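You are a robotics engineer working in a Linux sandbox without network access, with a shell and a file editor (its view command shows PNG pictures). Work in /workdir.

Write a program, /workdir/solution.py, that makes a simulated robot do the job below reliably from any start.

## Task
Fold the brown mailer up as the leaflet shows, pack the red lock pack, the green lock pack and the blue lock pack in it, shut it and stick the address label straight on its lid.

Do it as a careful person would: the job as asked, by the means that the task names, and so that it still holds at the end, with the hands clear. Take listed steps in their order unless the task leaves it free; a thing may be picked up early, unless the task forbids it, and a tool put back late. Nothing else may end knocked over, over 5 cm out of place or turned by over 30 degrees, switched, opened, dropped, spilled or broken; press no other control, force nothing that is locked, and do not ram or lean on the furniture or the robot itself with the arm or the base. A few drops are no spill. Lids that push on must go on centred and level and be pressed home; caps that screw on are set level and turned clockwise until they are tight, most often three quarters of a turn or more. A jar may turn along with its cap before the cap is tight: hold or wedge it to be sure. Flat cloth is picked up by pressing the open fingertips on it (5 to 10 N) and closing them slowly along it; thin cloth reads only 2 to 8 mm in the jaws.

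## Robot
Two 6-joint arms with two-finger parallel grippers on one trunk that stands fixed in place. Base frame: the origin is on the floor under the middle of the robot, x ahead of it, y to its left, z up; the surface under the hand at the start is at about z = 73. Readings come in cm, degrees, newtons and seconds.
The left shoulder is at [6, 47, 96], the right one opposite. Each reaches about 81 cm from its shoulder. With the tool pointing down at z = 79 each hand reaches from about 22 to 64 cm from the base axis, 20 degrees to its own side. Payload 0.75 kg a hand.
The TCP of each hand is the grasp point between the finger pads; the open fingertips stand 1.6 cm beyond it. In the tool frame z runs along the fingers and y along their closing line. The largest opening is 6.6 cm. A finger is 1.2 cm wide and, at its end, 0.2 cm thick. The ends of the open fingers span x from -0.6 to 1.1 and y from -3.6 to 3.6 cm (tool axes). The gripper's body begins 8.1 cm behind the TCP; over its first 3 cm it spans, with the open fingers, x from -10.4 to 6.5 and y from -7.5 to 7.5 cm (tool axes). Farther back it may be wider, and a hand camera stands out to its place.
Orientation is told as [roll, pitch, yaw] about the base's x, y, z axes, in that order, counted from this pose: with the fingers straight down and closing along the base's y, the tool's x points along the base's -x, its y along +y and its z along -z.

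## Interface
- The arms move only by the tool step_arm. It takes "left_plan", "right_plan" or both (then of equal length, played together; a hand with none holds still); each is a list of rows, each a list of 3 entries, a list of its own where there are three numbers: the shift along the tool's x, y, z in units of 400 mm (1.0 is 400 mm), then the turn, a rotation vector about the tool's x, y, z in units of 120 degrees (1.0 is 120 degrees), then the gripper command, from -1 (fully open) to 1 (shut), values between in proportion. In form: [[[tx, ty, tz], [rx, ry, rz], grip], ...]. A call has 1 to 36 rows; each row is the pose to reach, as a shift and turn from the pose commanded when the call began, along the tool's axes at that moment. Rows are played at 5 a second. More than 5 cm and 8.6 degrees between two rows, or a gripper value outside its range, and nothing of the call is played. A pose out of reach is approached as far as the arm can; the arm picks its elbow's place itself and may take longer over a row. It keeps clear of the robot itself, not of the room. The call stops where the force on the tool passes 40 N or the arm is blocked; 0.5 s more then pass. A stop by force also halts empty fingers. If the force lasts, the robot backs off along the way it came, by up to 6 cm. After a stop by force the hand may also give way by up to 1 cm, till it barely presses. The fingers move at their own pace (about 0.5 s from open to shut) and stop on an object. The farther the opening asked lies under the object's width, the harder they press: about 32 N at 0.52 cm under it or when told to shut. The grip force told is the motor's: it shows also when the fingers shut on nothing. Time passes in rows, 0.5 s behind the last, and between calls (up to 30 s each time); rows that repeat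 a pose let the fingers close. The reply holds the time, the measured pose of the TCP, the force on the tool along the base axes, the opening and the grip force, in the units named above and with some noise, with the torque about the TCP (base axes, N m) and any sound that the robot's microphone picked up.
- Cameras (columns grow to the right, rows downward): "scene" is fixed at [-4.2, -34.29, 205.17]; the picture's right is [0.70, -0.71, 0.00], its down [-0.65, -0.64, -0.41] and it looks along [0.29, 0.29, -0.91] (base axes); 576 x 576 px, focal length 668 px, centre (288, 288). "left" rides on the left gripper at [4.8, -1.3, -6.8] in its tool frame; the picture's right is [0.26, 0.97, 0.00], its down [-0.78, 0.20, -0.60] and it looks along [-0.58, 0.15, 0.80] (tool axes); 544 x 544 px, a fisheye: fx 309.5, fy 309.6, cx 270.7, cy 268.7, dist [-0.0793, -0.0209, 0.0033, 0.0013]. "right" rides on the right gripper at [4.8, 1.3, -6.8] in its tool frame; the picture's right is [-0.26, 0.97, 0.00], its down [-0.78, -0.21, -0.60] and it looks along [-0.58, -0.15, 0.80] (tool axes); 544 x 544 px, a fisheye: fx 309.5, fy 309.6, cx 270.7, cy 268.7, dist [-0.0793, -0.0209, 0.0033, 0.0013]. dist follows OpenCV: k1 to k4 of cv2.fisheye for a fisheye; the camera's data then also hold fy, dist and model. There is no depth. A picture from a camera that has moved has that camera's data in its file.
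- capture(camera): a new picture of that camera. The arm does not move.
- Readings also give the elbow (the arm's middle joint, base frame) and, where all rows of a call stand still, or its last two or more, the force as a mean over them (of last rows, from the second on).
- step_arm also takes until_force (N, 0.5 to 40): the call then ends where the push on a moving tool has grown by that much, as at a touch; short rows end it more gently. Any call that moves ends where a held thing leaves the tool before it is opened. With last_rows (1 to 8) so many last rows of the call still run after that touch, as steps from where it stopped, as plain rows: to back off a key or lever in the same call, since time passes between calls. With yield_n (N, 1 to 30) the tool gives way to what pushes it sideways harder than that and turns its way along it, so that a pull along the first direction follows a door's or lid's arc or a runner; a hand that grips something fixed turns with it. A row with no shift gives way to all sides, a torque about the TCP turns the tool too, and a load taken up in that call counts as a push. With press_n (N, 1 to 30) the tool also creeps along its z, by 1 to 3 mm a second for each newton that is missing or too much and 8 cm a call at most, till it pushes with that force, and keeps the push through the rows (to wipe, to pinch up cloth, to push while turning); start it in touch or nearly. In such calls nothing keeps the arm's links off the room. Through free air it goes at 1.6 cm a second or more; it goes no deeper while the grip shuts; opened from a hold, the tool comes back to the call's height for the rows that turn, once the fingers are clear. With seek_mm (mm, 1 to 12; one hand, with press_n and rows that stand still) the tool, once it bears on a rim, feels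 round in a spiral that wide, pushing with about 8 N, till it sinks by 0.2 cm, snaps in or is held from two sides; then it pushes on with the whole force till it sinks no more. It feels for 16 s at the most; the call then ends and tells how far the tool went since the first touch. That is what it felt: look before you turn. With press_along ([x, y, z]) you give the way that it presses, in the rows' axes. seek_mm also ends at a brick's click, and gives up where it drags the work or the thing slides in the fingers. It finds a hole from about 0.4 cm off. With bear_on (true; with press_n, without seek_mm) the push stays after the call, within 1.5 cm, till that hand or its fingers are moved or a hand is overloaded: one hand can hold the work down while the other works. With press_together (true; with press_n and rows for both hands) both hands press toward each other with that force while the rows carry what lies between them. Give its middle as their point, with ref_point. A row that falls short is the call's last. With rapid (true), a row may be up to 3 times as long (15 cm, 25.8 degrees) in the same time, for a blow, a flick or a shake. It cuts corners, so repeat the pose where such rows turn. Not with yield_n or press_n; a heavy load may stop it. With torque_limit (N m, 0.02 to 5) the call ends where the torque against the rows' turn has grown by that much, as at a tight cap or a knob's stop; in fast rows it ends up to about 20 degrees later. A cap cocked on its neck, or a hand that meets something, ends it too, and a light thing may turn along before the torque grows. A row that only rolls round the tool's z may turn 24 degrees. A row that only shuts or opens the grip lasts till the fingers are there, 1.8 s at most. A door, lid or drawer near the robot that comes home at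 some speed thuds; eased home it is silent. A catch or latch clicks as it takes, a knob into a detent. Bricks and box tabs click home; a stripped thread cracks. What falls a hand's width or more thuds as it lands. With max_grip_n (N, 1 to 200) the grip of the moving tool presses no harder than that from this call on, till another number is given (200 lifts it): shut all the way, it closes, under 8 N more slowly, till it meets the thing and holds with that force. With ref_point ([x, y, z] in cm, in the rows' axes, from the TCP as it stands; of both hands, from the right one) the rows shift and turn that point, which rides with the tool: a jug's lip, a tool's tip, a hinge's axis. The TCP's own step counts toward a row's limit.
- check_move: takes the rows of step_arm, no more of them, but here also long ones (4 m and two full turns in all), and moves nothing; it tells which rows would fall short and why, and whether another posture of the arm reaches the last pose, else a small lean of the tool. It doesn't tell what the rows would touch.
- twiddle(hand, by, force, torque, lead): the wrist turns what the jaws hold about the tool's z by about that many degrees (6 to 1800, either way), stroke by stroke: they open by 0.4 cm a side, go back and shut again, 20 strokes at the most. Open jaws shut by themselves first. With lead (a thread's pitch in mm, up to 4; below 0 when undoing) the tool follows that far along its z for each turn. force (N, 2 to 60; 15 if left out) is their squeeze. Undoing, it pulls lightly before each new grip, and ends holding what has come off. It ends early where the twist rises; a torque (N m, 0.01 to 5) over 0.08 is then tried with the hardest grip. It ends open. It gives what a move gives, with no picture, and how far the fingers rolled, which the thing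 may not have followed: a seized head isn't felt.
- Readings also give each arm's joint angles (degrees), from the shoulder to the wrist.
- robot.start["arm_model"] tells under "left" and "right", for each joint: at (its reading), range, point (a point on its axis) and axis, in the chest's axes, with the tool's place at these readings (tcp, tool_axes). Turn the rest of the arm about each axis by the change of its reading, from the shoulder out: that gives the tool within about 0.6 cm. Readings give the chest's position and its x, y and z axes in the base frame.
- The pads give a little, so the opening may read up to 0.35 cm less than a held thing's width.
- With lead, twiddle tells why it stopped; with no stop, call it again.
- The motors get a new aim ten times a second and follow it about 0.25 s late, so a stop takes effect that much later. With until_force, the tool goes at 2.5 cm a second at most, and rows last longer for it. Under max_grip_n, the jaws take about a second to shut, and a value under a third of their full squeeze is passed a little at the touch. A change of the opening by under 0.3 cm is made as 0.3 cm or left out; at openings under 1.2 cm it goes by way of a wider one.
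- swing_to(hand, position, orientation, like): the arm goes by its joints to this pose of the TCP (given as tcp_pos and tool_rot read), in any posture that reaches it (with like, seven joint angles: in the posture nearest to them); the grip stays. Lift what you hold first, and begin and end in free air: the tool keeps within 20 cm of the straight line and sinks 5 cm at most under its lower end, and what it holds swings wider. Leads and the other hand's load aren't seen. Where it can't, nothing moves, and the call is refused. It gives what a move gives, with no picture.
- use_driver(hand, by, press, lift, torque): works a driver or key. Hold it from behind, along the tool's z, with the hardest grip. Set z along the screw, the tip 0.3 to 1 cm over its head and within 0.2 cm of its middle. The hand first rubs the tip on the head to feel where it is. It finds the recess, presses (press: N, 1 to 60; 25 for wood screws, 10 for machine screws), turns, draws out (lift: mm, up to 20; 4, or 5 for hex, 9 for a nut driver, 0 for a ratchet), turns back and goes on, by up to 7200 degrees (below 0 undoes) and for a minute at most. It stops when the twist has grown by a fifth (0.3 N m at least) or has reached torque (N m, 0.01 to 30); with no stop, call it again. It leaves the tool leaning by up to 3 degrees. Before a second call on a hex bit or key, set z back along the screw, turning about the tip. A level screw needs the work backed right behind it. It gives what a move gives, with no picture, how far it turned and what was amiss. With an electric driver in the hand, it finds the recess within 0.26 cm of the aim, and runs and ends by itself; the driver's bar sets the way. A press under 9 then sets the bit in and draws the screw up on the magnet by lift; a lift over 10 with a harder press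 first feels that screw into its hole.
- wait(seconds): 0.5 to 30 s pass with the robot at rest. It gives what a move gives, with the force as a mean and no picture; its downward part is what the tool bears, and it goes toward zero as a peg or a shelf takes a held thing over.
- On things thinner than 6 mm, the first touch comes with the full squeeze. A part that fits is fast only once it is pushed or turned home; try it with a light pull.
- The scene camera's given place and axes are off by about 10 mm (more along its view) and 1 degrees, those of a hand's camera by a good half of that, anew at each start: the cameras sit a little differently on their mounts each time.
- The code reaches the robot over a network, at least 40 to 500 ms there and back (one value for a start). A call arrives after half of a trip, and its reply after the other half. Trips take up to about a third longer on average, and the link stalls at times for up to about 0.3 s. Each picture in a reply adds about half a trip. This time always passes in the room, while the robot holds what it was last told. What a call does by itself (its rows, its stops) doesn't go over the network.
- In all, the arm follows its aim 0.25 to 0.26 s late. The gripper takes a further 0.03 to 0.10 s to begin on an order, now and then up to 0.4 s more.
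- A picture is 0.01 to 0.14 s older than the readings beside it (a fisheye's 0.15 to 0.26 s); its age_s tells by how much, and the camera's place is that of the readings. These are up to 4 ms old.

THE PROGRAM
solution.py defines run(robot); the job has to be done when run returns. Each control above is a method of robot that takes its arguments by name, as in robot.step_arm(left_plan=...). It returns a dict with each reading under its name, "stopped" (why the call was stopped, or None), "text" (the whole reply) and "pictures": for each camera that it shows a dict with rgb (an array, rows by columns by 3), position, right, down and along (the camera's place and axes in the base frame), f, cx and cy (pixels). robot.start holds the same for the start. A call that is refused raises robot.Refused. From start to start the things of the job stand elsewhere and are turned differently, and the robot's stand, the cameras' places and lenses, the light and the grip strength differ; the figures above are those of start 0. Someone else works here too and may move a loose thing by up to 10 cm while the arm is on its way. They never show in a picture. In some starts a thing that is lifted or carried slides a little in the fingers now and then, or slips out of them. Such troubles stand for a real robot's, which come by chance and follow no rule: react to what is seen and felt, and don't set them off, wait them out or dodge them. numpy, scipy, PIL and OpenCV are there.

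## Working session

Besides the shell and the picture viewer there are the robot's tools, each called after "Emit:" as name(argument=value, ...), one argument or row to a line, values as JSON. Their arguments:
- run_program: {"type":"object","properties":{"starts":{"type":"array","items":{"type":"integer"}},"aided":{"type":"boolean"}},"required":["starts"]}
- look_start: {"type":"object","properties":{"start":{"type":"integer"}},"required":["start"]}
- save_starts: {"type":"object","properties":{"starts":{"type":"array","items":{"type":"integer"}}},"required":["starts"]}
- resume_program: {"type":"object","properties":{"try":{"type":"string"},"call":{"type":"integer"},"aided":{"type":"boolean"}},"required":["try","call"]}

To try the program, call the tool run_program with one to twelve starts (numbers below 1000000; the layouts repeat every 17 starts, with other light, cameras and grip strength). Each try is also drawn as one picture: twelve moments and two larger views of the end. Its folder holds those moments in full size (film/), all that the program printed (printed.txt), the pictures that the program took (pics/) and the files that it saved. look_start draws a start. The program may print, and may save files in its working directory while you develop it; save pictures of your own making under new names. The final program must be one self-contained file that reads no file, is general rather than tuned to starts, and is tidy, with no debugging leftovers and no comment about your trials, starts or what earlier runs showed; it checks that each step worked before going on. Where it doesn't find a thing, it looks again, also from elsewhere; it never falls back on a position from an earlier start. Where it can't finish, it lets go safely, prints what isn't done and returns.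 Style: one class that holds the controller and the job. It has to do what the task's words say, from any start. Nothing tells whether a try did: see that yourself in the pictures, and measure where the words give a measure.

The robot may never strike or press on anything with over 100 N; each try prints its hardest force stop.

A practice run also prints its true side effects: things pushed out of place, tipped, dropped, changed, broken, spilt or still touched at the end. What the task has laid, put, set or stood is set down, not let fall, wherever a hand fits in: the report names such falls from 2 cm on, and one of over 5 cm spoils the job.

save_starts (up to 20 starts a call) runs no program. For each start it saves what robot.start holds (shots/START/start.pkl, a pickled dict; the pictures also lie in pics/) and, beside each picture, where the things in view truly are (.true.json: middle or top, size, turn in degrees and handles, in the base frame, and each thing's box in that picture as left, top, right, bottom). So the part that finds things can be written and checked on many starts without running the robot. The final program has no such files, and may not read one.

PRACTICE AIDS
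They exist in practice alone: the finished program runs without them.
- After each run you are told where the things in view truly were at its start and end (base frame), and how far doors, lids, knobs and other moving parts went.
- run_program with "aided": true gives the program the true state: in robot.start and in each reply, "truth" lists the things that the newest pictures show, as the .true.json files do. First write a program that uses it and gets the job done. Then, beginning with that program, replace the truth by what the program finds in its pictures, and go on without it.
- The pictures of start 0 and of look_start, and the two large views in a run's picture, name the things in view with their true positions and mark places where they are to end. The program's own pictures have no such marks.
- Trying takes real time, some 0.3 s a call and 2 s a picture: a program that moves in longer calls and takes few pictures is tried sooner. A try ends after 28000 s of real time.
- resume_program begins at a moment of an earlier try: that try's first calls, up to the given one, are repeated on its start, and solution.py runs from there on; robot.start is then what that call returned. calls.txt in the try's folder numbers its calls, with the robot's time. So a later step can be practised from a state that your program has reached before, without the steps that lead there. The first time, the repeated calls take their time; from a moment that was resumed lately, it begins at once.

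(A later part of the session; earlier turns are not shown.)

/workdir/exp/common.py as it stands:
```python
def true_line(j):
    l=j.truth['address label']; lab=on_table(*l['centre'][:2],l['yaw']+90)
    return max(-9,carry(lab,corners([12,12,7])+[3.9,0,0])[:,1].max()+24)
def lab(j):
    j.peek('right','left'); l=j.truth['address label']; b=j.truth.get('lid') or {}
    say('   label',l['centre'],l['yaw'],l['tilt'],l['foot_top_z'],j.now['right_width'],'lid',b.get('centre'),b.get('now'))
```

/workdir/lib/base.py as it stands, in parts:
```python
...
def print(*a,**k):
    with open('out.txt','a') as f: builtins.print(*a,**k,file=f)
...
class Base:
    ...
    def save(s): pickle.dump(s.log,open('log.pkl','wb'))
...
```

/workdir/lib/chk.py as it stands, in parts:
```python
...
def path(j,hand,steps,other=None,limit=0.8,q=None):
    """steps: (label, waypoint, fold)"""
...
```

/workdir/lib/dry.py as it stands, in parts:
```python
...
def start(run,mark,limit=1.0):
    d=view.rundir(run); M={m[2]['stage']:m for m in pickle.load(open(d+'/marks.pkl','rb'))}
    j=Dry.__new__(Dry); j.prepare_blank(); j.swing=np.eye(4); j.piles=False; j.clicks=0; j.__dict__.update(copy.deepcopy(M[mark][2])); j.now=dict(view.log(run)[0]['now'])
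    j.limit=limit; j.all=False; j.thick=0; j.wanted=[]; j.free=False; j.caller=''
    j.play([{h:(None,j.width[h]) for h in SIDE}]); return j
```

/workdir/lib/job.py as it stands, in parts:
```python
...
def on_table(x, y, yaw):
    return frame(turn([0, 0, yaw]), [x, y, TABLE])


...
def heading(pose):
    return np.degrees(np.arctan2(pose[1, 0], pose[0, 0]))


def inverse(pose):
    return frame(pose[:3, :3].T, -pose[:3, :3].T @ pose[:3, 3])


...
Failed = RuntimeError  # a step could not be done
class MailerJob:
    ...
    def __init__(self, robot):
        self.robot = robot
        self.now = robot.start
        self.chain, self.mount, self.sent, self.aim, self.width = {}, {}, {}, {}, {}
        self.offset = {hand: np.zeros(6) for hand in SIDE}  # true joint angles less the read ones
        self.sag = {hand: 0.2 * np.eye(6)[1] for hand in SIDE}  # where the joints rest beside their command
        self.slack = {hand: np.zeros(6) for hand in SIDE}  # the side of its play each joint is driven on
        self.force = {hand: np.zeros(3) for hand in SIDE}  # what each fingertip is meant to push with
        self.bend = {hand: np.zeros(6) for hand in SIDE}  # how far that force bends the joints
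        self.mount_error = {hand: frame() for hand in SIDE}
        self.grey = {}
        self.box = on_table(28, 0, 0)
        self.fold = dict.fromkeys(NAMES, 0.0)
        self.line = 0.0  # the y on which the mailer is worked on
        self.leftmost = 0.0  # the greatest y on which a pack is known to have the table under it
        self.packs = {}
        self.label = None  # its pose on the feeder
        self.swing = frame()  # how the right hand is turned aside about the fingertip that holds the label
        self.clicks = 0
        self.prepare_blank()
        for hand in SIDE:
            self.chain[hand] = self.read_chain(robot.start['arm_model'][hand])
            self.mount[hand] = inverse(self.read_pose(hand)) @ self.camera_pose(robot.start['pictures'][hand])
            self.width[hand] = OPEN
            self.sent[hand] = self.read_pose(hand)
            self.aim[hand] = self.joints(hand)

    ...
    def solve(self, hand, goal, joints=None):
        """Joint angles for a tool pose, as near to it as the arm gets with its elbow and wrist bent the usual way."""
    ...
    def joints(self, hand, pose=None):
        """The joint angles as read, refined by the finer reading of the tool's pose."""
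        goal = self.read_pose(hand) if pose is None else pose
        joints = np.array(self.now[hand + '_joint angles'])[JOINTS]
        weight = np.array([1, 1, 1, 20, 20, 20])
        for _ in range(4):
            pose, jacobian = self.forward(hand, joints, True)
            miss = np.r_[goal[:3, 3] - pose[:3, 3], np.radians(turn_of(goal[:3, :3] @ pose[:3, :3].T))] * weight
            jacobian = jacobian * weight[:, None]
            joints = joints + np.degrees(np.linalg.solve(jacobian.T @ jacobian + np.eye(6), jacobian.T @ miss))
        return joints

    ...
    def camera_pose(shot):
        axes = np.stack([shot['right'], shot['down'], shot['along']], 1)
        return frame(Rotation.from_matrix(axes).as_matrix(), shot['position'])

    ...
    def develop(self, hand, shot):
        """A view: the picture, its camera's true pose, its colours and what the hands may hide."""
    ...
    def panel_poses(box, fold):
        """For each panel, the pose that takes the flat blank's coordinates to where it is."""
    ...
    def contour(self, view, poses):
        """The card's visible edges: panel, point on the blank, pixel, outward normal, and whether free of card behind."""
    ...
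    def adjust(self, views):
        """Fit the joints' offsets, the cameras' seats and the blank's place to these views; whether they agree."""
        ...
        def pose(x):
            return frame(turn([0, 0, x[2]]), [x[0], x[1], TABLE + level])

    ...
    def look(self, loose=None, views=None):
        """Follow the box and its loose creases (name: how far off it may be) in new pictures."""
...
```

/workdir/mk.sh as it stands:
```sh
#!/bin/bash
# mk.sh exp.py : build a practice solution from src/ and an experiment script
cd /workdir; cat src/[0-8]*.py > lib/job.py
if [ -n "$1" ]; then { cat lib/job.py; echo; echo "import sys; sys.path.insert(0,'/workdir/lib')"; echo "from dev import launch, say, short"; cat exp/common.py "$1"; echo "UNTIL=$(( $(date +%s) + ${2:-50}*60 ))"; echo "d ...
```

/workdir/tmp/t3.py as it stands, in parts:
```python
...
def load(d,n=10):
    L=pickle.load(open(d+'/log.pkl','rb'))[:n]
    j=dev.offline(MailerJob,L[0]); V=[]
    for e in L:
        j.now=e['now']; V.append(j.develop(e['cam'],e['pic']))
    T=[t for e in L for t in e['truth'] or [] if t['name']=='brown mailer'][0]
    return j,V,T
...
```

```bash
cd /workdir && cat > lib/pv.py <<'EOF'
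import sys,glob
from PIL import Image, ImageDraw
d=glob.glob(f'/workdir/runs/{sys.argv[1].split("_")[0].zfill(3)}_start{sys.argv[1].split("_")[1]}')[0]
ids=eval(sys.argv[2]); cols=int(sys.argv[3]); size=int(sys.argv[4])
fs=[f for i in ids for f in sorted(glob.glob(f'{d}/pics/{i:03d}_*.png'))]
im=Image.new('RGB',(cols*size,-(-len(fs)//cols)*size))
for k,f in enumerate(fs):
    p=Image.open(f).convert('RGB').resize((size,size),Image.LANCZOS); ImageDraw.Draw(p).text((3,3),f.split('/')[-1],fill=(255,255,0)); im.paste(p,(k%cols*size,k//cols*size))
im.save('/workdir/tmp/a.png')
EOF
python3 lib/pv.py 101_100 "[464,465,470,471,476,477,492,493,498,499]" 4 380; cat runs/101_start100/pics/464_left.json; cat src/30_hands.py src/70_label.py
```

```text
{"position": [31.92, 24.38, 98.99], "right": [0.915, 0.3614, -0.1796], "down": [0.3267, -0.4022, 0.8552], "along": [0.2368, -0.8412, -0.4861], "f": 309.5, "cx": 270.7, "cy": 268.7, "fy": 309.6, "dist": [-0.0793, -0.0209, 0.0033, 0.0013], "model": "fisheye", "age_s": 0.205}
    # ------------------------------------------------------------------ common moves

    def home(self, hand):
        """Beside and above the mailer, with all of it in the hand camera's view."""
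        return self.tip(hand, [2, 18, 20], [25, 0, 80], OPEN, place=on_table(max(31, self.box[0, 3]), self.line, 0))

    def park(self, *hands):
        self.move(**{hand: self.home(hand) for hand in hands or SIDE}, pace=4.0, rest=1)

    def rise(self, hand, height=4.0, width=None):
        self.move(**{hand: self.shifted(hand, height * UP, width)}, touching=True)

    def hand_points(self, pose, width=OPEN):
        """Points all over a hand at this pose."""
        shares = np.linspace(0, 1, 5)[:, None, None, None]
        return carry(pose, np.concatenate([(block[:, None] * shares + block[None] * (1 - shares)).reshape(-1, 3)
                                           for block in self.hand_blocks(width)]))

    def strain(self, hand, pose, width=OPEN, margin=2.6):
        """How far a pose lies out of the arm's easy reach or too near the platform, in cm."""
        joints = self.solve(hand, pose)
        distance, angle = apart(self.forward(hand, joints), pose)
        beyond = self.hand_points(pose, width)[:, ::2] - PLATFORM
        gap = (np.linalg.norm(np.maximum(beyond, 0), axis=1) + np.minimum(beyond.max(1), 0)).min()
        cramped = np.maximum([22 - joints[2], 22 - joints[4], abs(joints[5]) - 160], 0).sum() / 10
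        return distance + angle / 5 + cramped + max(0, margin - gap)

    def feeder_gap(self, pose):
        """How far an open hand at this pose keeps from the label's feeder."""
        x, y, z = self.hand_points(inverse(self.label) @ pose).T
        return np.max([np.abs(x - 2.7) - 7.2, np.abs(y) - 6, z], 0).min()

    def free_views(self):
        """New pictures from the hands that neither hold nor press anything."""
        return [self.picture(hand) for hand in SIDE if self.width[hand] > OPEN - 0.1 and not self.force[hand].any()]

    def look(self, loose=None, views=None):
        """Follow the box and its loose creases (name: how far off it may be) in new pictures."""
        loose = loose or {}
        for wide, least in ((False, 0.55), (True, 0.55), (True, 0.48)):
            views, box, fold = views or self.free_views(), self.box, dict(self.fold)
            for reach, grain in [(12, 2.0)] * wide + [(4, 1.0)]:
                box = self.search(views, fold, box, reach, np.arange(-2, 2.1, 0.5 / grain) * reach * grain, grain)
                for name in loose:
                    fold[name] = self.scan(views, box, fold, name, loose[name]) if loose[name] > 9 else fold[name]
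            box, fold, _, edges = self.track(views, box, fold, {name: min(span, 12) for name, span in loose.items()})
            if edges['good'][edges['free']].mean() > least:
                self.box, self.fold = box, fold
                say('   edges',edges['good'].sum(),len(edges['good']))
                return
            say('   poor look',edges['good'][edges['free']].mean())
            loose = {'back': 12, 'lid': 12, **loose}
            if wide:
                self.park(*[view['hand'] for view in views])
                views = None
        raise Failed('the mailer was lost from sight')

    def near(self, place, distance, angle):
        """Whether the box is this near to a place."""
        return np.max(np.divide(apart(self.box, place), [distance, angle])) < 1

    def hold(self, hand, point, angles, press=16, above=5.0):
        """Press the card on the table with the shut fingertips."""
        self.move(**{hand: [self.tip(hand, [*point, z], angles) for z in (above, 1.2)]})
        self.move(**{hand: [self.tip(hand, [*point, CARD], angles, force=-force * UP) for force in (0, press)]},
                  pace=1.0, touching=True)

    def clamp(self, hand, point=(0.5, 20), width=OPEN, press=20):
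        """Press this hand's side wall on the table with both open fingertips, so that the blank cannot turn."""
        def at(tilt, height, force=0):
            return self.tip(hand, [*point, height], [10, tilt, -90], width, force=-force * UP)

        self.move(**{hand: [at(4, 6), at(4, 1.5)]})
        heights = []
        for tilt in (4, -4):
            self.move(**{hand: [at(tilt, 0.55), at(tilt, 0.55, 10)]}, pace=1.0, touching=True)
            heights.append(min(self.tip_at(hand, finger)[2] for finger in (-1, 1)))
        tilt = np.clip(np.degrees((heights[1] - heights[0]) / (width + 0.2)), -3, 3)
        self.move(**{hand: at(tilt, np.mean(heights), press)}, touching=True)
        say('   clamp',hand,np.round(heights,2),round(tilt,1),[round(self.tip_at(hand,f)[2],2) for f in (1,-1)],self.now[hand+'_contact_force'],self.now[hand+'_torque'])

    def unhold(self, hand, shift=(0, 0, 5)):
        self.move(**{hand: [self.shifted(hand, 0.3 * UP), self.shifted(hand, shift)]}, touching=True)

    def drag(self, goal, press):
        """Slide the blank to a place under one fingertip of each hand; False if they dug in."""
        def at(hand, share, height, force=(0, 0, 0)):
            return self.tip(hand, [*spot, height], [0, 0, 0], place=between(start, goal, share))[0], 0.0, np.array(force, float)

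        spot, start, ways = (9, 12) if self.fold['back'] < 15 else (1, 18.5), self.box, {}
        self.move(**{hand: [at(hand, 0, height) for height in (6, 1.2)] for hand in SIDE})
        self.move(**{hand: [at(hand, 0, CARD, -force * UP) for force in (0, 10)] for hand in SIDE}, pace=1.0, touching=True)
        for hand in SIDE:
            card, along = self.tip_at(hand)[2], unit((at(hand, 1, 0)[0] - at(hand, 0, 0)[0])[:3, 3])
            ways[hand] = [at(hand, share, card, 6 * along - press * UP) for share in (0, 0.33, 0.67, 1)]
        say('   touch',[round(self.tip_at(h)[2],2) for h in SIDE],[self.now[h+'_contact_force'] for h in SIDE])
        done = self.move(**ways, pace=1.2, touching=True)
        say('   drag',press,[round(self.tip_at(h)[2],2) for h in SIDE],[self.now[h+'_contact_force'] for h in SIDE])
        self.box = goal if done else between(start, goal, 0.5)
        self.move(**{hand: [self.shifted(hand, z * UP) for z in (0.5, 6)] for hand in SIDE}, touching=True)
        return done

    def bring(self, x, within=0.7):
        """Slide the mailer square in front of the robot, this far ahead."""
        goal, press = on_table(x, self.line, 0), 8
        for _ in range(7):
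            if self.near(goal, within, 3 * within):
                return
            done = self.drag(goal, press)
            self.park()
            self.look({'back': 12, 'lid': 12} if self.fold['back'] > 15 else {})
            press += 2 if done else -2
        raise Failed('the mailer could not be brought into place')

    # ------------------------------------------------------------------ the label

    def slide_shut_box(self, goal):
        """Slide the shut mailer under two fingertips."""
        def at(share, height=0.0, press=0.0):
            pose, width, force = self.tip('left', [0, 0, 6.6 + height], [22, 0, 90], OPEN, place=between(self.box, goal, share))
            return pose, width, press * (0.35 * unit(goal[:3, 3] - self.box[:3, 3]) * (share > 0) - UP)

        self.move(left=[at(0, 5), at(0, 1)])
        self.move(left=[at(0), at(0, 0, 9)] + [at(share, 0, 9) for share in (0.05, 0.5, 1)], pace=1.0, touching=True)
        self.box = goal
        self.unhold('left')

    def find_label(self):
        """Look over the right of the table till the label is seen on its feeder."""
        for point, angles in (([36, 32, 22], [0, 10, 0]), ([29, 38, 22], [0, 5, 0]), ([46, 33, 22], [0, 15, 0]),
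                              ([38, 44, 24], [0, 10, 0]), ([40, 22, 24], [-10, 10, 0])):
            self.move(right=self.tip('right', point, angles, OPEN, place=FLOOR), pace=4.0, rest=2)
            view = self.picture('right')
            rough = self.spot_label(view)
            self.label = None if rough is None else self.fit_label(view, rough, [0, 0, 5, 1, 1, 0.1])
            if self.label is not None:
                return
        raise Failed('the label was not found')

    def label_pinch(self, place, x, z, tilt, width=0.0):
        """The right hand's waypoint along a label's axis, tilted down, with its lower fingertip here."""
        pose, width, force = self.tip('right', [x, 0, z], [0, tilt - 90, 90], width, 1, place)
        return pose @ self.swing, width, force

    def scoop(self, tilt, swing):
        """The waypoints that put the lower fingertip under the label's free end, and those that turn it up and pinch it."""
        end, aside = np.array([0.25, 0, 1.6]), turn([0, swing, 0])
        self.swing = frame(aside, end - aside @ end)
        z = -min(2 * sin(tilt), OPEN * cos(tilt) - 0.1)
        x, wide = -4.4 - z * cos(tilt) / sin(tilt), min(OPEN, (0.5 - z) / cos(tilt))
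        under = [(x - 5 * cos(tilt) - 0.9, z + 5 * sin(tilt), wide), (-5.3, -0.2, wide), (x - 0.9, z - 0.1, wide), (x, z, wide)]
        pinch = [(x + 0.2, -0.5, 0.75 * wide), (x + 0.5, 0.7, 1.5), (x + 1.0, 1.9, 0.0)]
        return [[self.label_pinch(self.label, x, z, tilt, width) for x, z, width in way] for way in (under, pinch)]

    def choose_scoop(self):
        """The flattest tilt of the hand, and its least swing aside, with which the arm gets at the label."""
        def cost(choice):
            under, pinch = self.scoop(*choice)
            strain = max(self.strain('right', pose, width, 1.0) for pose, width, _ in (under[0], under[2], pinch[2]))
            return strain + (choice[0] - 56) / 25 + abs(choice[1]) / 150

        return min(((tilt, swing) for tilt in range(56, 77, 4) for swing in (0, 12, 24, -12)), key=cost)

    def peel_label(self):
        """Scoop up the label's free end, pinch it and peel it off the feeder."""
        for _ in range(4):
            (tilt, swing), before = self.choose_scoop(), self.label
            say('   tilt',tilt,swing)
            self.go(right=self.scoop(tilt, swing)[0][0], rest=2)
            self.label = self.fit_label(self.picture('right'), before, [0, 0, 4, 1, 1, 0.3])
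            if self.label is None:
                self.find_label()
            elif apart(before, self.label)[0] < 1.5:
                break
        say('   label at',self.label[:3,3],heading(self.label)); lab(self)
        under, pinch = self.scoop(tilt, swing)
        self.go(right=under[:2])
        self.move(right=under[2:], pace=0.6)
        self.where('right'); lab(self)
        self.move(right=pinch, pace=0.35, touching=True, rest=3)
        lab(self)
        self.move(right=[self.label_pinch(self.label, 4.5 - 7.4 * cos(tilt), z, tilt) for z in (7.4 * sin(tilt), 10.5)],
                  pace=1.0, touching=True)

    def label_place(self):
        return self.box @ frame(None, [0, -2.3, 6.5])

    def label_over(self, place, angle, height=0.0):
        """The waypoint that has the label's far end this high over its place, and its near end raised by this angle."""
        return self.label_pinch(place, 4.5 - 7.45 * cos(angle), 7.45 * sin(angle) + height, 30)

    def held_label(self):
        """Show the label to the left hand over the lid; how it sits in the fingers, or None if it is not there."""
        self.go(right=[self.label_over(self.label_place(), 37, height) for height in (7, 2)])
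        meant = self.tool('right') @ inverse(self.swing) @ frame([[0, -1, 0], [0, 0, -1], [1, 0, 0]], [0.25, 0, 1.6])
        meant = meant @ frame(turn([0, 7, 0])) @ frame(None, [2.9, 0, 0])
        for point, angles in (([4, 6, 17], [15, 10, 110]), ([8, 9, 13], [25, 10, 130])):
            self.move(left=self.tip('left', point, angles, OPEN), rest=2)
            seen = self.fit_label(self.picture('left'), meant, [1, 2, 6, 0.9, 0.7, 0.1])
            say('   held',None if seen is None else ((inverse(meant)@seen)[:3,3],turn_of((inverse(meant)@seen)[:3,:3]))); lab(self)
            if seen is not None:
                grip = inverse(meant) @ seen
                return frame(turn([0, 0, heading(grip)]), grip[:3, 3] * [1, 1, 0])
        return None

    def lid_press(self, point, steps):
        """Move the left hand's shut fingertips over a point of the shut lid, through these (height, force)."""
        self.move(left=[self.tip('left', [*point[:2], 6.5 + height], [28, 16, 0], force=-force * UP) for height, force in steps],
                  pace=1.0, touching=True)

    def lay_label(self, grip):
        """Lay the label's far end on the lid, press it on, and draw the finger out from under the near end."""
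        place = self.label_place() @ inverse(grip)
        self.go(right=self.label_over(place, 37, 1.2))
        self.move(right=[self.label_over(place, angle) for angle in (37, 30, 22, 14, 7)], pace=0.6, touching=True)
        lab(self)
        self.move(left=self.tip('left', [3.2, -2.3, 11], [28, 16, 0]))
        self.lid_press((3.2, -2.3), ((1, 0), (0, 0), (0, 8), (0, 8), (0, 0), (1, 0)))
        self.lid_press((1.0, -2.3), ((1, 0), (0, 0), (0, 8), (0, 8)))
        self.move(right=[self.label_pinch(place, x, z, 30, 1.6) for x, z in ((-2.9, 0.8), (-3.6, 0.5), (-5.8, 0.4), (-6, 5))],
                  pace=0.5, touching=True)
        self.unhold('left')
        self.park('left')
        self.park('right')
        lab(self)

    def press_label(self):
        """Press the label on from end to end, and see that it lies straight."""
        def seen():
            self.move(left=self.tip('left', [0, 4, 14], [10, 0, 70], OPEN), rest=2)
            label = self.fit_label(self.picture('left'), self.label_place(), [0, 0, 8, 1.5, 1.5, 0.1])
            if label is None:
                raise Failed('the label is not seen on the lid')
            return inverse(self.box) @ label

        label = seen()
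        for x in (3.4, 1.1, -1.1, -3.4):
            self.lid_press(carry(label, [x, 0, 0]), ((1.5, 0), (0, 0), (0, 8), (0, 8), (0, 8), (0, 0), (1.5, 0)))
        self.rise('left')
        label = seen()
        say('   stuck',label[:3,3],heading(label)); lab(self)
        self.park()
        if abs(heading(label)) > 8:
            raise Failed(f'the label sits {abs(heading(label)):.0f} degrees askew')
```

View /workdir/tmp/a.png

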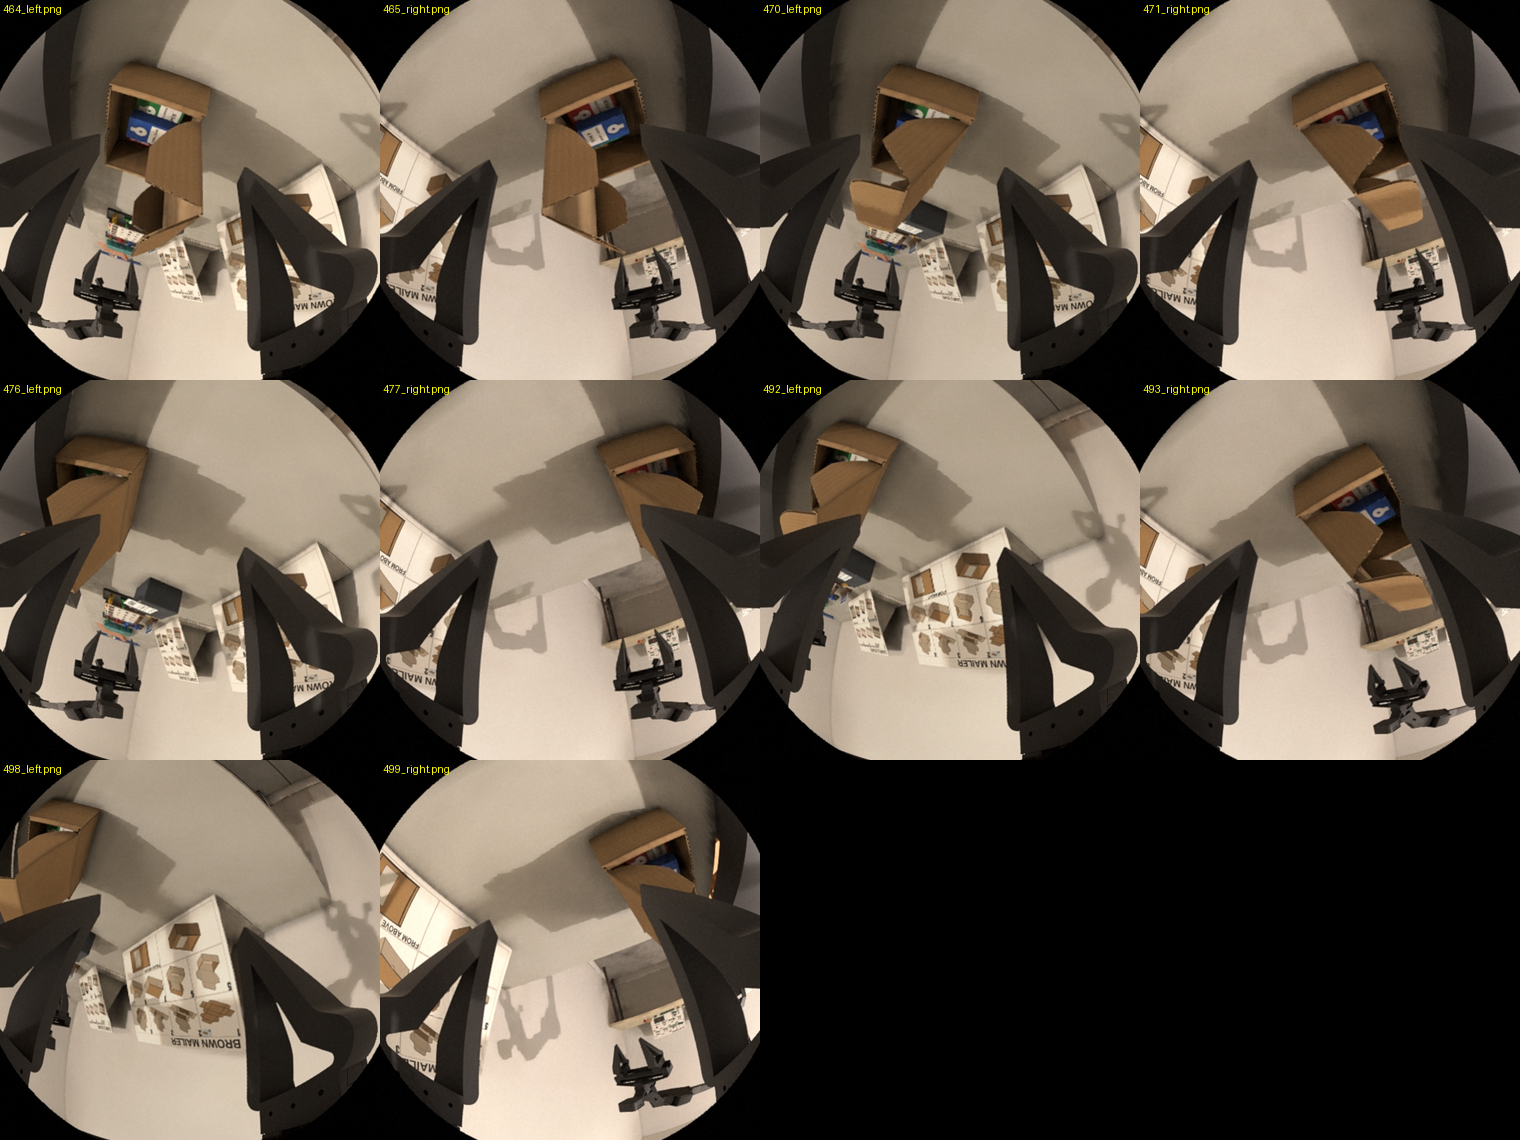

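```bash
cd /workdir && ls runs/101_start105/pics/*.png | tail -22 | xargs -n1 basename | tr '\n' ' '; echo; ls runs/101_start107/pics/*.png | xargs -n1 basename | tr '\n' ' '; echo; tail -75 runs/101_start105/calls.txt | awk '{printf "%s:%s:%s ",$1,$2,substr($4,1,4)}'; ids=$(ls runs/101_start105/pics/*.png | tail -12 | xargs -n1 basename | cut -c1-3 | sed 's/^0*//' | tr '\n' ','); python3 lib/pv.py 101_105 "[$ids]" 4 380
```

```text
377_left.png 381_left.png 387_right.png 397_left.png 401_left.png 408_right.png 419_left.png 422_left.png 423_right.png 451_left.png 452_right.png 457_left.png 458_right.png 463_left.png 464_right.png 479_left.png 480_right.png 485_left.png 486_right.png 489_right.png 499_left.png 512_left.png 
000_left.png 000_right.png 000_scene.png 002_left.png 003_right.png 006_left.png 007_right.png 009_left.png 010_right.png 013_left.png 014_right.png 016_left.png 017_right.png 020_left.png 022_right.png 025_left.png 040_left.png 057_left.png 058_right.png 066_left.png 067_right.png 075_left.png 076_right.png 078_left.png 095_left.png 096_right.png 111_left.png 112_right.png 125_left.png 126_right.png 133_left.png 134_right.png 141_left.png 142_right.png 154_left.png 155_right.png 173_left.png 174_right.png 181_left.png 182_right.png 210_left.png 211_right.png 218_left.png 219_right.png 226_left.png 227_right.png 233_left.png 234_right.png 241_left.png 242_right.png 249_left.png 250_right.png 256_left.png 257_right.png 264_left.png 265_right.png 
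387:876.4:step 388:877.9:step 389:879.1:step 390:882.0:step 391:883.6:step 392:886.3:step 393:889.3:step 394:892.0:step 395:893.4:step 396:894.7:step 397:909.3:wait 398:914.0:step 399:916.8:step 400:917.0:capt 401:917.2:capt 402:922.9:step 403:927.1:step 404:929.8:step 405:933.1:step 406:933.2:capt 407:933.4:capt 408:938.9:step 409:944.5:step 410:946.4:step 411:950.2:step 412:950.4:capt 413:950.6:capt 414:955.4:step 415:956.7:step 416:960.5:step 417:962.4:step 418:964.2:step 419:965.8:step 420:967.8:step 421:969.6:step 422:971.3:step 423:972.7:step 424:976.1:step 425:978.0:step 426:981.7:step 427:981.8:capt 428:982.0:capt 429:984.9:step 430:988.2:step 431:989.8:step 432:991.7:step 433:991.8:capt 434:992.0:capt 435:995.9:step 436:996.7:step 437:996.8:capt 438:998.3:step 439:999.9:step 440:1003.4:step 441:1006.4:step 442:1010.9:step 443:1011.7:step 444:1012.6:step 445:1014.8:step 446:1014.9:capt 447:1016.2:step 448:1017.0:step 449:1017.9:step 450:1020.5:step 451:1025.4:step 452:1028.2:step 453:1030.3:step 454:1034.7:step 455:1036.2:step 456:1040.0:step 457:1044.3:step 458:1046.5:step 459:1046.7:capt 460:1048.7:step 461:1050.6:step 
```

View /workdir/tmp/a.png

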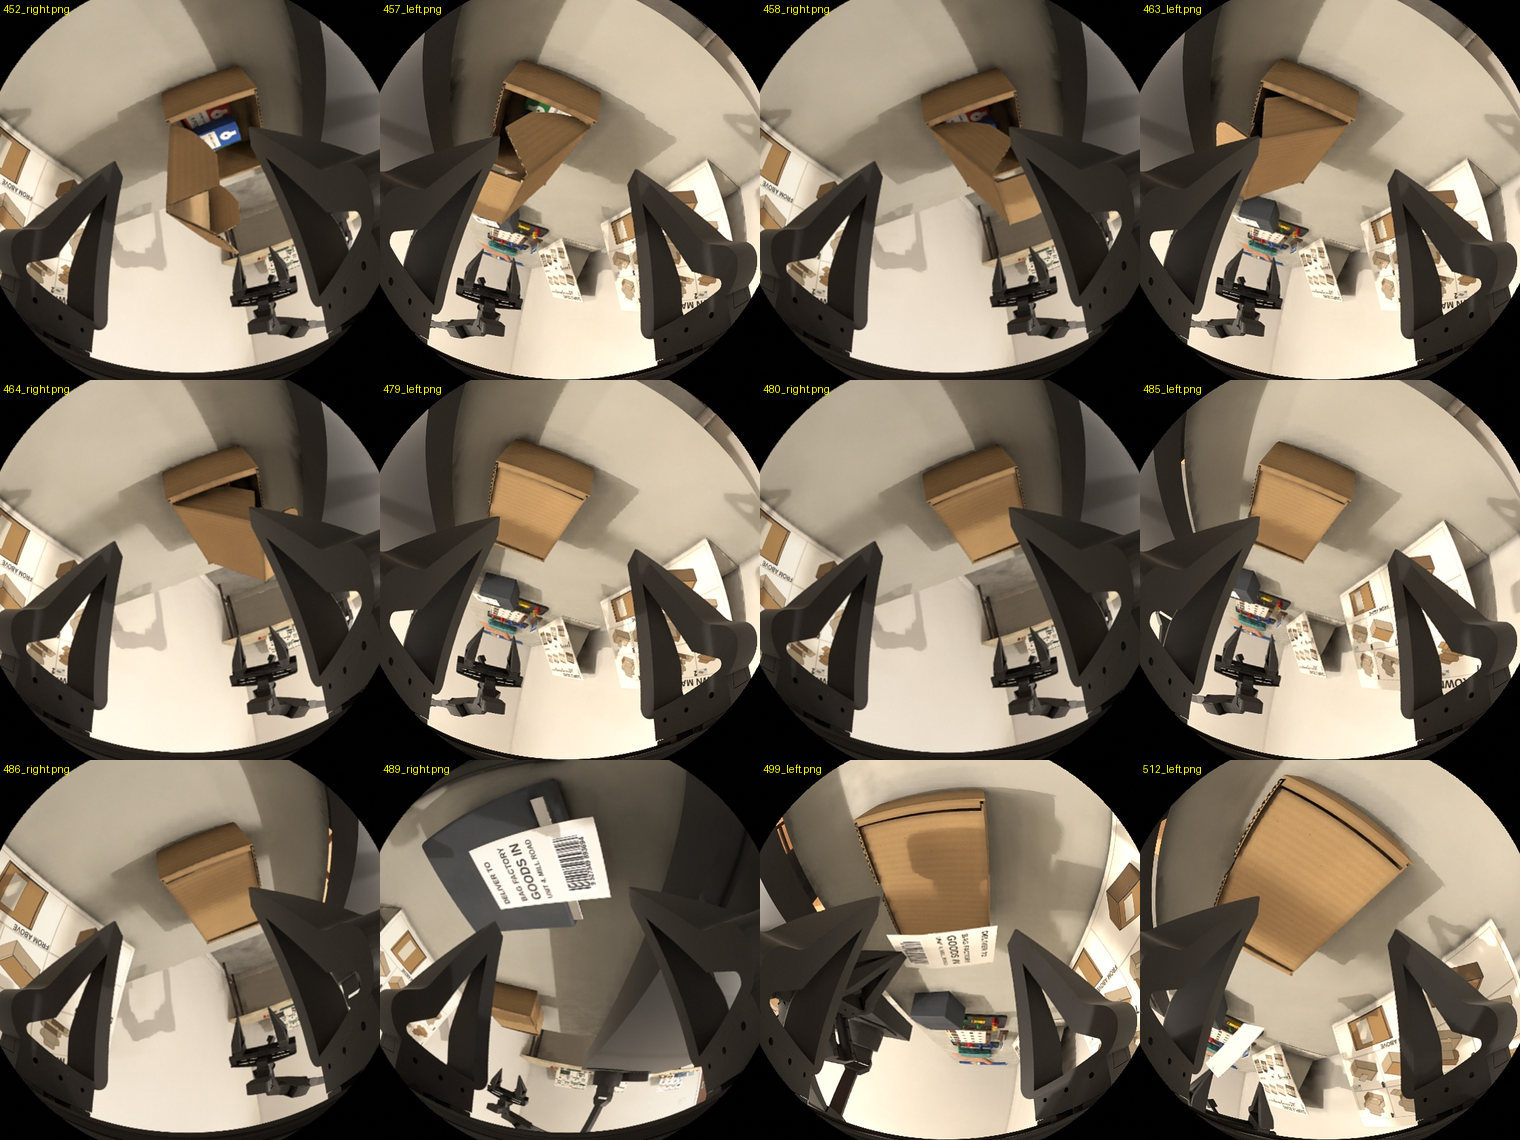

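```bash
cd /workdir && python3 lib/pv.py 101_107 "[173,174,181,182,210,211,218,219,226,227,264,265]" 4 380; tail -85 runs/101_start107/calls.txt | awk '{printf "%s:%s:%s ",$1,$2,substr($4,1,4)}'; echo; cat lib/dev.py
```

```text
144:300.5:capt 145:305.1:step 146:306.5:step 147:309.3:step 148:310.9:step 149:315.3:step 150:315.3:capt 151:315.5:capt 152:322.2:step 153:323.6:step 154:325.3:step 155:326.5:step 156:329.3:step 157:330.1:step 158:335.7:step 159:338.4:step 160:339.8:step 161:343.1:step 162:344.7:step 163:346.0:step 164:347.3:step 165:348.7:step 166:350.4:step 167:351.8:step 168:353.3:step 169:355.1:step 170:356.4:wait 171:358.6:step 172:360.4:step 173:362.9:step 174:364.9:step 175:371.1:step 176:371.2:capt 177:371.4:capt 178:376.4:step 179:377.8:step 180:380.6:step 181:382.2:step 182:386.0:step 183:386.1:capt 184:386.2:capt 185:390.9:step 186:392.3:step 187:395.2:step 188:396.8:step 189:400.6:step 190:400.7:capt 191:400.8:capt 192:405.6:step 193:407.0:step 194:409.8:step 195:411.6:step 196:415.4:step 197:415.5:capt 198:415.6:capt 199:420.5:step 200:421.9:step 201:424.2:step 202:425.9:step 203:429.8:step 204:429.8:capt 205:430.0:capt 206:434.9:step 207:436.2:step 208:438.6:step 209:440.6:step 210:444.4:step 211:444.5:capt 212:444.6:capt 213:449.6:step 214:450.9:step 215:453.3:step 216:455.3:step 217:459.1:step 218:459.2:capt 219:459.3:capt 220:464.2:step 221:465.6:step 222:468.1:step 223:470.3:step 224:474.1:step 225:474.1:capt 226:474.3:capt 227:476.3:step 228:477.7:step 
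"""Practice harness: logging, truth, resuming."""
import pickle, glob, copy, builtins, time, traceback, numpy as np
from scipy.spatial.transform import Rotation
np.set_printoptions(precision=2,suppress=True,linewidth=200)
def say(*a):
    with open('out.txt','a') as f: builtins.print(*a,file=f)
SKIP=('at','watch','wanted','truth','trace','robot','now','panel_map','rim_panel','rim_point','rim_along','rings','log','marks')
SHORT={'front wall':'front','back wall':'back','tuck flap':'tuck','lid wing':'wing','outer wall':'outer','wall top':'top','inner wall':'inner'}
def short(n):
    n=n.replace('brown mailer ','')
    for k,v in SHORT.items(): n=n.replace(k,v)
    return n
class Proxy:
    def __init__(s,r): s.r=r; s.start=r.start; s.Refused=r.Refused; s.calls=0; s.last=None; s.job=None
    def __getattr__(s,k):
        f=getattr(s.r,k)
        def g(**kw):
            if time.time()>s.until: raise TimeoutError('real time is up')
            o=f(**kw); s.calls+=1; s.last=o
            if 'clock' in o: s.reading=o
            for t in o.get('truth') or []: s.job.truth[short(t['name'])]=t
            if k!='capture':
                extra=[l[:170] for l in o['text'].split('\n') if l.strip() and not l.startswith(('clock','left_','right_','chest','left joints','right joints','stops so'))]
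                if extra and k!='check_move': say(f'   !{s.calls} [{o.get("clock")}]',*extra)
            return o
        return g
def harness(Job,G):
    class Dev(Job):
        def __init__(s,robot):
            p=Proxy(robot); p.job=s; s.truth={}; s.log=[]; s.trace=[]; s.marks=[]; s.stage=None; s.verbose=False; s.wanted=[]; s.watch=None
            if robot.start.get('clock',0)>0:
                s.robot=p; s.now=robot.start; s.prepare_blank(); key=s.key(); best=None
                for f in sorted(glob.glob('/workdir/runs/*/marks.pkl')):
                    for k,calls,st in pickle.load(open(f,'rb')):
                        d=np.abs(k-key).max()
                        if best is None or d<=best[0]+1e-9: best=(d,calls,st,f)
                s.swing=np.eye(4); s.clicks=0; s.force={h:np.zeros(3) for h in G['SIDE']}; s.bend={h:np.zeros(6) for h in G['SIDE']}; s.__dict__.update(best[2]); p.calls=best[1]; say('resumed',round(best[0],2),best[3][14:-10],s.stage)
            else: super().__init__(p)
            for t in robot.start.get('truth') or []: s.truth[short(t['name'])]=t
        def play(s,rows,*a,**kw):
            if s.verbose:
                cmd={}
                for h in rows[0]:
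                    q=s.joints(h); cmd[h]=[]
                    for r in rows: q=s.solve(h,r[h][0],q); cmd[h].append(q)
            ok=super().play(rows,*a,**kw)
            s.check(rows)
            if s.watch: s.watch()
            if s.verbose: s.trace.append(dict(ok=ok,cmd=cmd,q={h:s.joints(h) for h in cmd},aim=dict(s.aim),sag=dict(s.sag),slack=dict(s.slack),F={h:s.now[h+'_contact_force']+s.now[h+'_torque'] for h in cmd}))
            return ok
        def lead(s,hand,pose,force):
            c=super().lead(hand,pose,force); s.wanted.append((hand,pose,G['apart'](s.aimed(hand),pose))); return c
        def check(s,rows):
            worst={}; n=len(rows[0])
            for i,(h,p,(d,a)) in enumerate(s.wanted):
                if h not in rows[0]: continue
                w=rows[min(i//n,len(rows)-1)][h][1]; B=s.hand_blocks(w); P=G['carry'](p,np.concatenate(B)); body=P[np.concatenate(B)[:,2]<0]
                for k,v in (('reach',d+a/5-0.15),('table',73.5-body[:,2].min()),('platform',np.minimum(19.5-P[:,0],85.2-P[:,2]).max()),('leaflet',np.minimum(P[:,0]-60.5-0.3*(P[:,2]-73),20-P[:,1]).max())):
                    if v>0: worst[h[0]+' '+k]=round(float(max(v,worst.get(h[0]+' '+k,0))),1)
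            if worst: say(f'   ?{s.robot.calls}',worst)
            s.wanted=[]
        def key(s): return np.r_[s.now['clock'],s.now['left_tcp_pos'],s.now['right_tcp_pos'],s.now['left_tool_rot'],s.now['right_tool_rot']]
        def mark(s,name):
            if 'clock' not in (s.robot.last or {'clock':0}): s.now=s.robot.wait(seconds=0.5)
            s.stage=name; say(f'== {name} @{s.robot.calls} t={s.now["clock"]} {time.strftime("%H:%M")}')
            s.marks.append((s.key(),s.robot.calls,copy.deepcopy({k:v for k,v in s.__dict__.items() if k not in SKIP})))
            pickle.dump(s.marks,open('marks.pkl','wb'))
        def picture(s,hand,tag=''):
            o=s.robot.capture(camera=hand); shot=o['pictures'][hand]
            s.log.append(dict(known={k:v['now'] for k,v in s.truth.items() if 'now' in v},cam=hand,tag=tag or s.stage,pic=shot,truth=o.get('truth'),now={k:v for k,v in s.now.items() if k not in('pictures','truth','arm_model','text')},
                state=copy.deepcopy({k:v for k,v in s.__dict__.items() if k not in SKIP})))
            return s.develop(hand,shot) if hand!='scene' else None
        def peek(s,*cams,tag=''):
            fresh={}
            for c in cams:
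                s.picture(c,tag); fresh.update({short(t['name']):t for t in s.log[-1]['truth'] or []})
            b=s.truth.get('brown mailer') or dict(centre=[],yaw=-90,tilt='')
            say(f'  pic{len(s.log)-1} {tag}:',', '.join(f"{k.replace('right ','R').replace('left ','L')} {t['now']:.0f}" for k,t in fresh.items() if 'now' in t and (abs(t['now'])>0.5)),'| box',*b['centre'],b['yaw']+90,'tilt',b['tilt'])
        def look(s,loose=None,views=None):
            n=len(s.log)-len(views or []); super().look(loose,views); b=s.truth.get('brown mailer'); T={}
            for x in s.log[n:]: T.update({short(t['name']):t.get('now') for t in x['truth'] or []})
            err=np.r_[s.box[:2,3]-b['centre'][:2],G['heading'](s.box)-b['yaw']-90].round(1) if b and 'brown mailer' in T else ''
            say(f'  look{len(s.log)-1}',s.box[:2,3].round(1),round(G['heading'](s.box),1),'err',err,*[f"{k.replace('right ','R').replace('left ','L')} {s.fold[k]:.0f}/{T.get(k) if T.get(k) is None else round(T[k])}" for k in loose or {}])
        def true_box(s):
            b=s.truth['brown mailer']; s.box=G['on_table'](*b['centre'][:2],b['yaw']+90)
        def where(s,h,finger=0,tag=''):
            d=s.tool(h)[:3,3]-s.aimed(h)[:3,3]
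            say(f'  {tag} {h[0]} tip',s.tip_at(h,finger).round(2),'miss',d.round(2),'F',np.round(s.now[h+'_contact_force']),'w',s.now[h+'_width'])
        def finish(s):
            pickle.dump(s.log,open('log.pkl','wb')); pickle.dump(s.trace,open('trace.pkl','wb')); say(f'end @{s.robot.calls} t={s.now["clock"]}')
    return Dev
def launch(Job,G,robot,script):
    j=harness(Job,G)(robot); j.robot.until=G['UNTIL']
    try: script(j)
    except Exception: say(traceback.format_exc()[-1500:])
    finally: j.finish()
def offline(Job,e):
    """A job object in the state of a logged picture."""
    j=Job.__new__(Job); j.prepare_blank(); j.__dict__.update(copy.deepcopy(e['state'])); j.now=e['now']; return j
```

View /workdir/tmp/a.png

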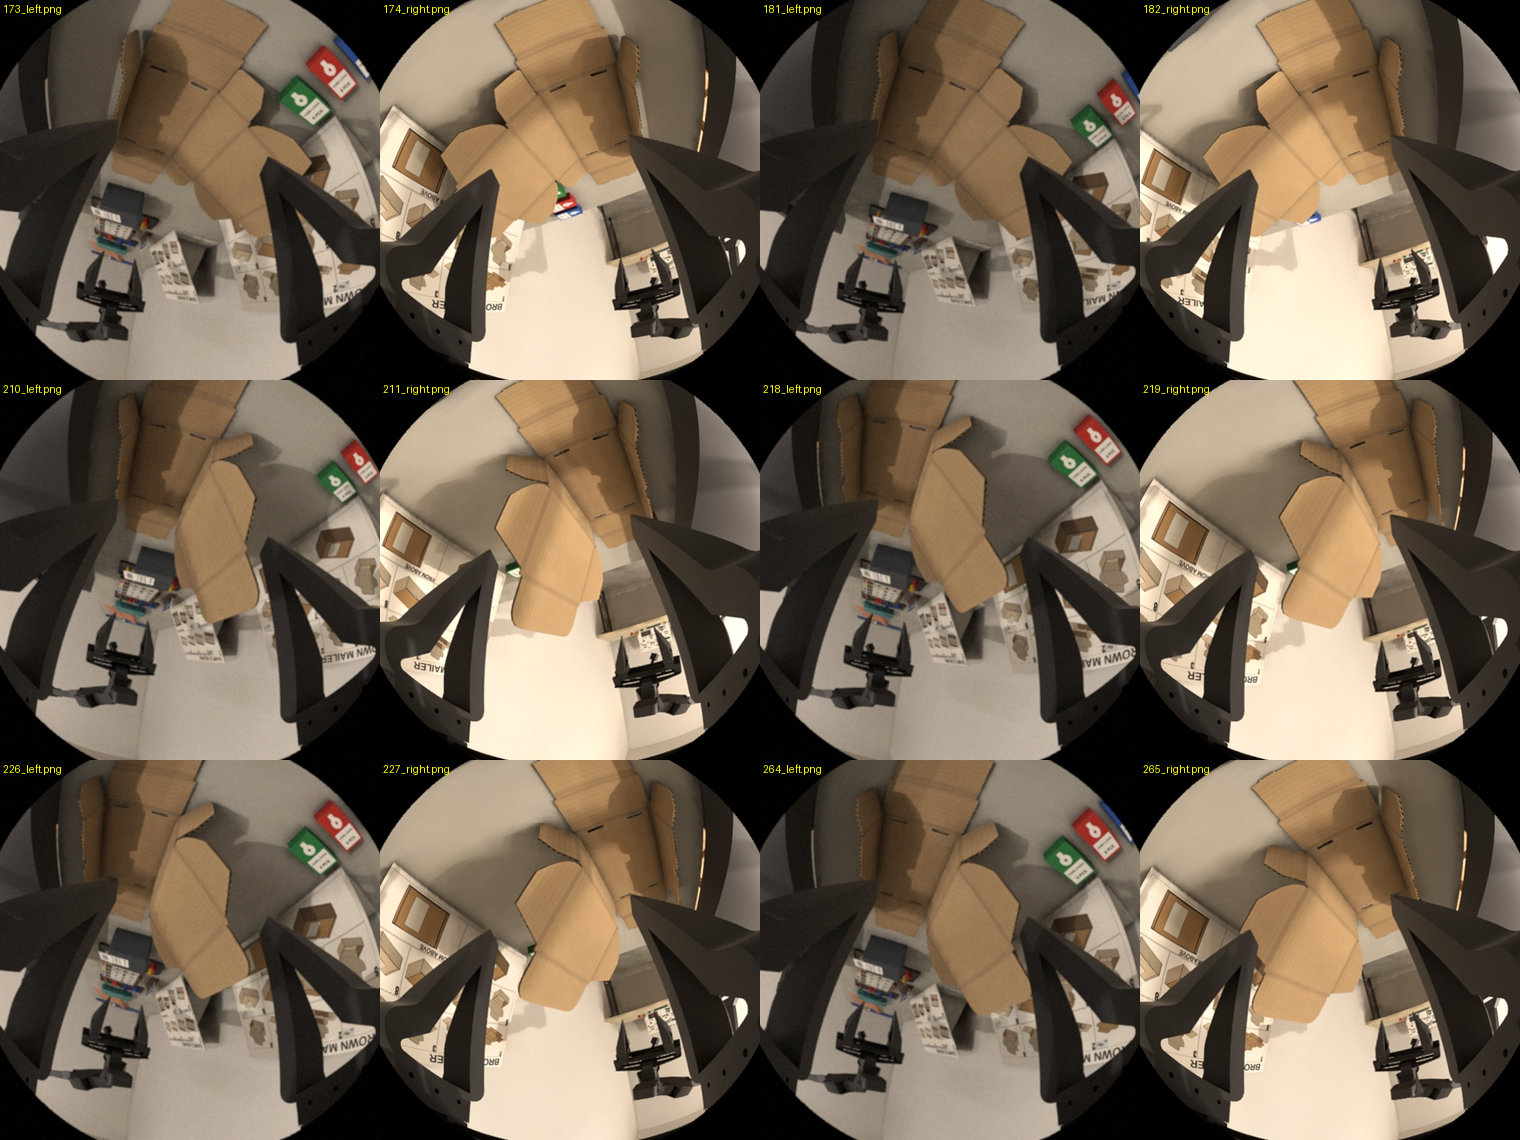

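Emit:
save_starts(
  starts=[100,105,107,104],
)

```text
shots/100: start.pkl, pics/000_scene.true.json, pics/000_right.true.json, pics/000_left.true.json
shots/105: start.pkl, pics/000_scene.true.json, pics/000_right.true.json, pics/000_left.true.json
shots/107: start.pkl, pics/000_scene.true.json, pics/000_right.true.json, pics/000_left.true.json
shots/104: start.pkl, pics/000_scene.true.json, pics/000_right.true.json, pics/000_left.true.json
```

```bash
cd /workdir && ./mk.sh && cat > lib/replay.py <<'EOF'
"""Offline: a calibrated job object for a try of the finished program, and its pictures as views."""
import sys,glob,json,pickle,os,copy,numpy as np
from PIL import Image
from scipy.spatial.transform import Rotation
sys.path.insert(0,'/workdir/lib')
import builtins; builtins.say=print; builtins.lab=lambda *a:None
import job as J
np.set_printoptions(precision=2,suppress=True,linewidth=200)
class R: pass
class Replay(J.MailerJob):
    def __init__(s,name):
        n,k=name.split('_'); s.dir=f'/workdir/runs/{int(n):03d}_start{k}'
        r=R(); r.start=pickle.load(open(f'/workdir/shots/{k}/start.pkl','rb')); super().__init__(r); s.now=dict(s.now)
        s.ids=sorted({int(os.path.basename(f)[:3]) for f in glob.glob(s.dir+'/pics/*.png')})[1:]
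        c=f'/workdir/tmp/cal_{name}.pkl'
        if os.path.exists(c): s.__dict__.update(pickle.load(open(c,'rb')))
        else:
            V=[v for i in range(0,10,2) for v in s.views(s.ids[i:i+2])]; print('adjust',s.adjust(V))
            pickle.dump({k:getattr(s,k) for k in('offset','mount_error','grey','box')},open(c,'wb'))
    def shot(s,i):
        f=glob.glob(f'{s.dir}/pics/{i:03d}_*.png')[0]; d=json.load(open(f[:-3]+'json')); d['rgb']=np.array(Image.open(f).convert('RGB')); return f[:-4].split('_')[-1],d
    def put(s,hand,pose,width=6.6):
        off=s.offset[hand]; s.offset[hand]=0*off; q=s.solve(hand,pose); s.offset[hand]=off
        a=np.zeros(7); a[J.JOINTS]=q
        s.now.update({hand+'_joint angles':a,hand+'_tcp_pos':pose[:3,3],hand+'_width':width,hand+'_tool_rot':Rotation.from_matrix(pose[:3,:3]@J.DOWN).as_euler('xyz',degrees=True)})
    def views(s,ids):
        S=[s.shot(i) for i in ids]
        for h,d in S: s.put(h,s.camera_pose(d)@J.inverse(s.mount[h]))
        return [s.develop(h,d) for h,d in S]
    def park(s,*h): raise J.Failed('would park')
    def draw(s,views,f='/workdir/tmp/a.png',size=544):
        import cv2
        ims=[]
        for v in views:
            im=v['rgb'].copy(); p=s.contour(v,s.panel_poses(s.box,s.fold))[2]
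            for x,y in p: cv2.circle(im,(int(x),int(y)),1,(0,255,0),-1)
            ims.append(im)
        return np.hstack(ims)
    def tell(s,*names): return (s.box[:2,3].round(1),round(J.heading(s.box),1),{n:round(s.fold[n]) for n in names})
EOF
cat > tmp/r1.py <<'EOF'
import sys; sys.path.insert(0,'/workdir/lib')
from replay import *
j=Replay('101_107'); ims=[]
j.box=J.on_table(31,1,0); j.fold.update({'front':89,'left front ear':-22,'right front ear':-22,'left wing':14,'back':94,'lid':-27,'left back ear':-35,'right back ear':-35})
V=j.views([210,211]); j.look({'back': 70, 'lid': 30, 'left back ear': 35, 'right back ear': 35, 'left wing': 8, 'front': 5},V); print(j.tell('back','lid')); ims.append(j.draw(V))
for i in (218,226,233,241,249,256,264):
    j.box=J.on_table(37.5,1,0)
    V=j.views([i,i+1]); j.look({'back':12,'lid':12},V); print(i,j.tell('back','lid'), V[0]['pose'][:3,3])
    if i in(218,264): ims.append(j.draw(V))
Image.fromarray(np.vstack(ims)).save('tmp/a.png')
EOF
time python3 tmp/r1.py
```

```text
   calibrated [-0.2  0.   0.2  0.8 -0.6  0.8  0.8 -0.1] [0.6 1.1 0.9 1.9 1.  0.7 1.  0.8 0.4 1.4] {'left': array([ 0.07,  0.43, -0.24,  0.6 , -0.51, -2.01]), 'right': array([-1.25,  0.07, -0.23,  2.1 ,  1.75, -1.16])} {'left': array([-0.17,  0.52,  0.61]), 'right': array([ 0.31, -0.12, -0.33])}
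adjust True
   edges 718 814
(array([30. ,  0.7]), np.float64(3.5), {'back': 90, 'lid': -28})
   edges 636 782
218 (array([30.6,  0.6]), np.float64(3.8), {'back': 80, 'lid': -32}) [ 37.17  25.05 100.76]
   edges 674 808
226 (array([31. ,  0.7]), np.float64(3.3), {'back': 79, 'lid': -32}) [ 37.17  25.39 100.33]
   edges 666 799
233 (array([33.8,  0.8]), np.float64(9.7), {'back': 80, 'lid': -32}) [37.28 25.46 99.97]
   edges 679 805
241 (array([34.9,  0.6]), np.float64(9.3), {'back': 80, 'lid': -32}) [37.24 25.48 99.58]
   edges 663 802
249 (array([34.5,  0.4]), np.float64(7.8), {'back': 80, 'lid': -32}) [37.29 25.59 99.42]
   edges 665 799
256 (array([35.5,  1. ]), np.float64(6.9), {'back': 80, 'lid': -32}) [37.38 25.43 99.52]
   edges 657 802
264 (array([35.4,  0.5]), np.float64(5.4), {'back': 80, 'lid': -32}) [37.52 25.76 99.47]
real	0m6.087s
user	0m6.118s
sys	0m0.100s
```

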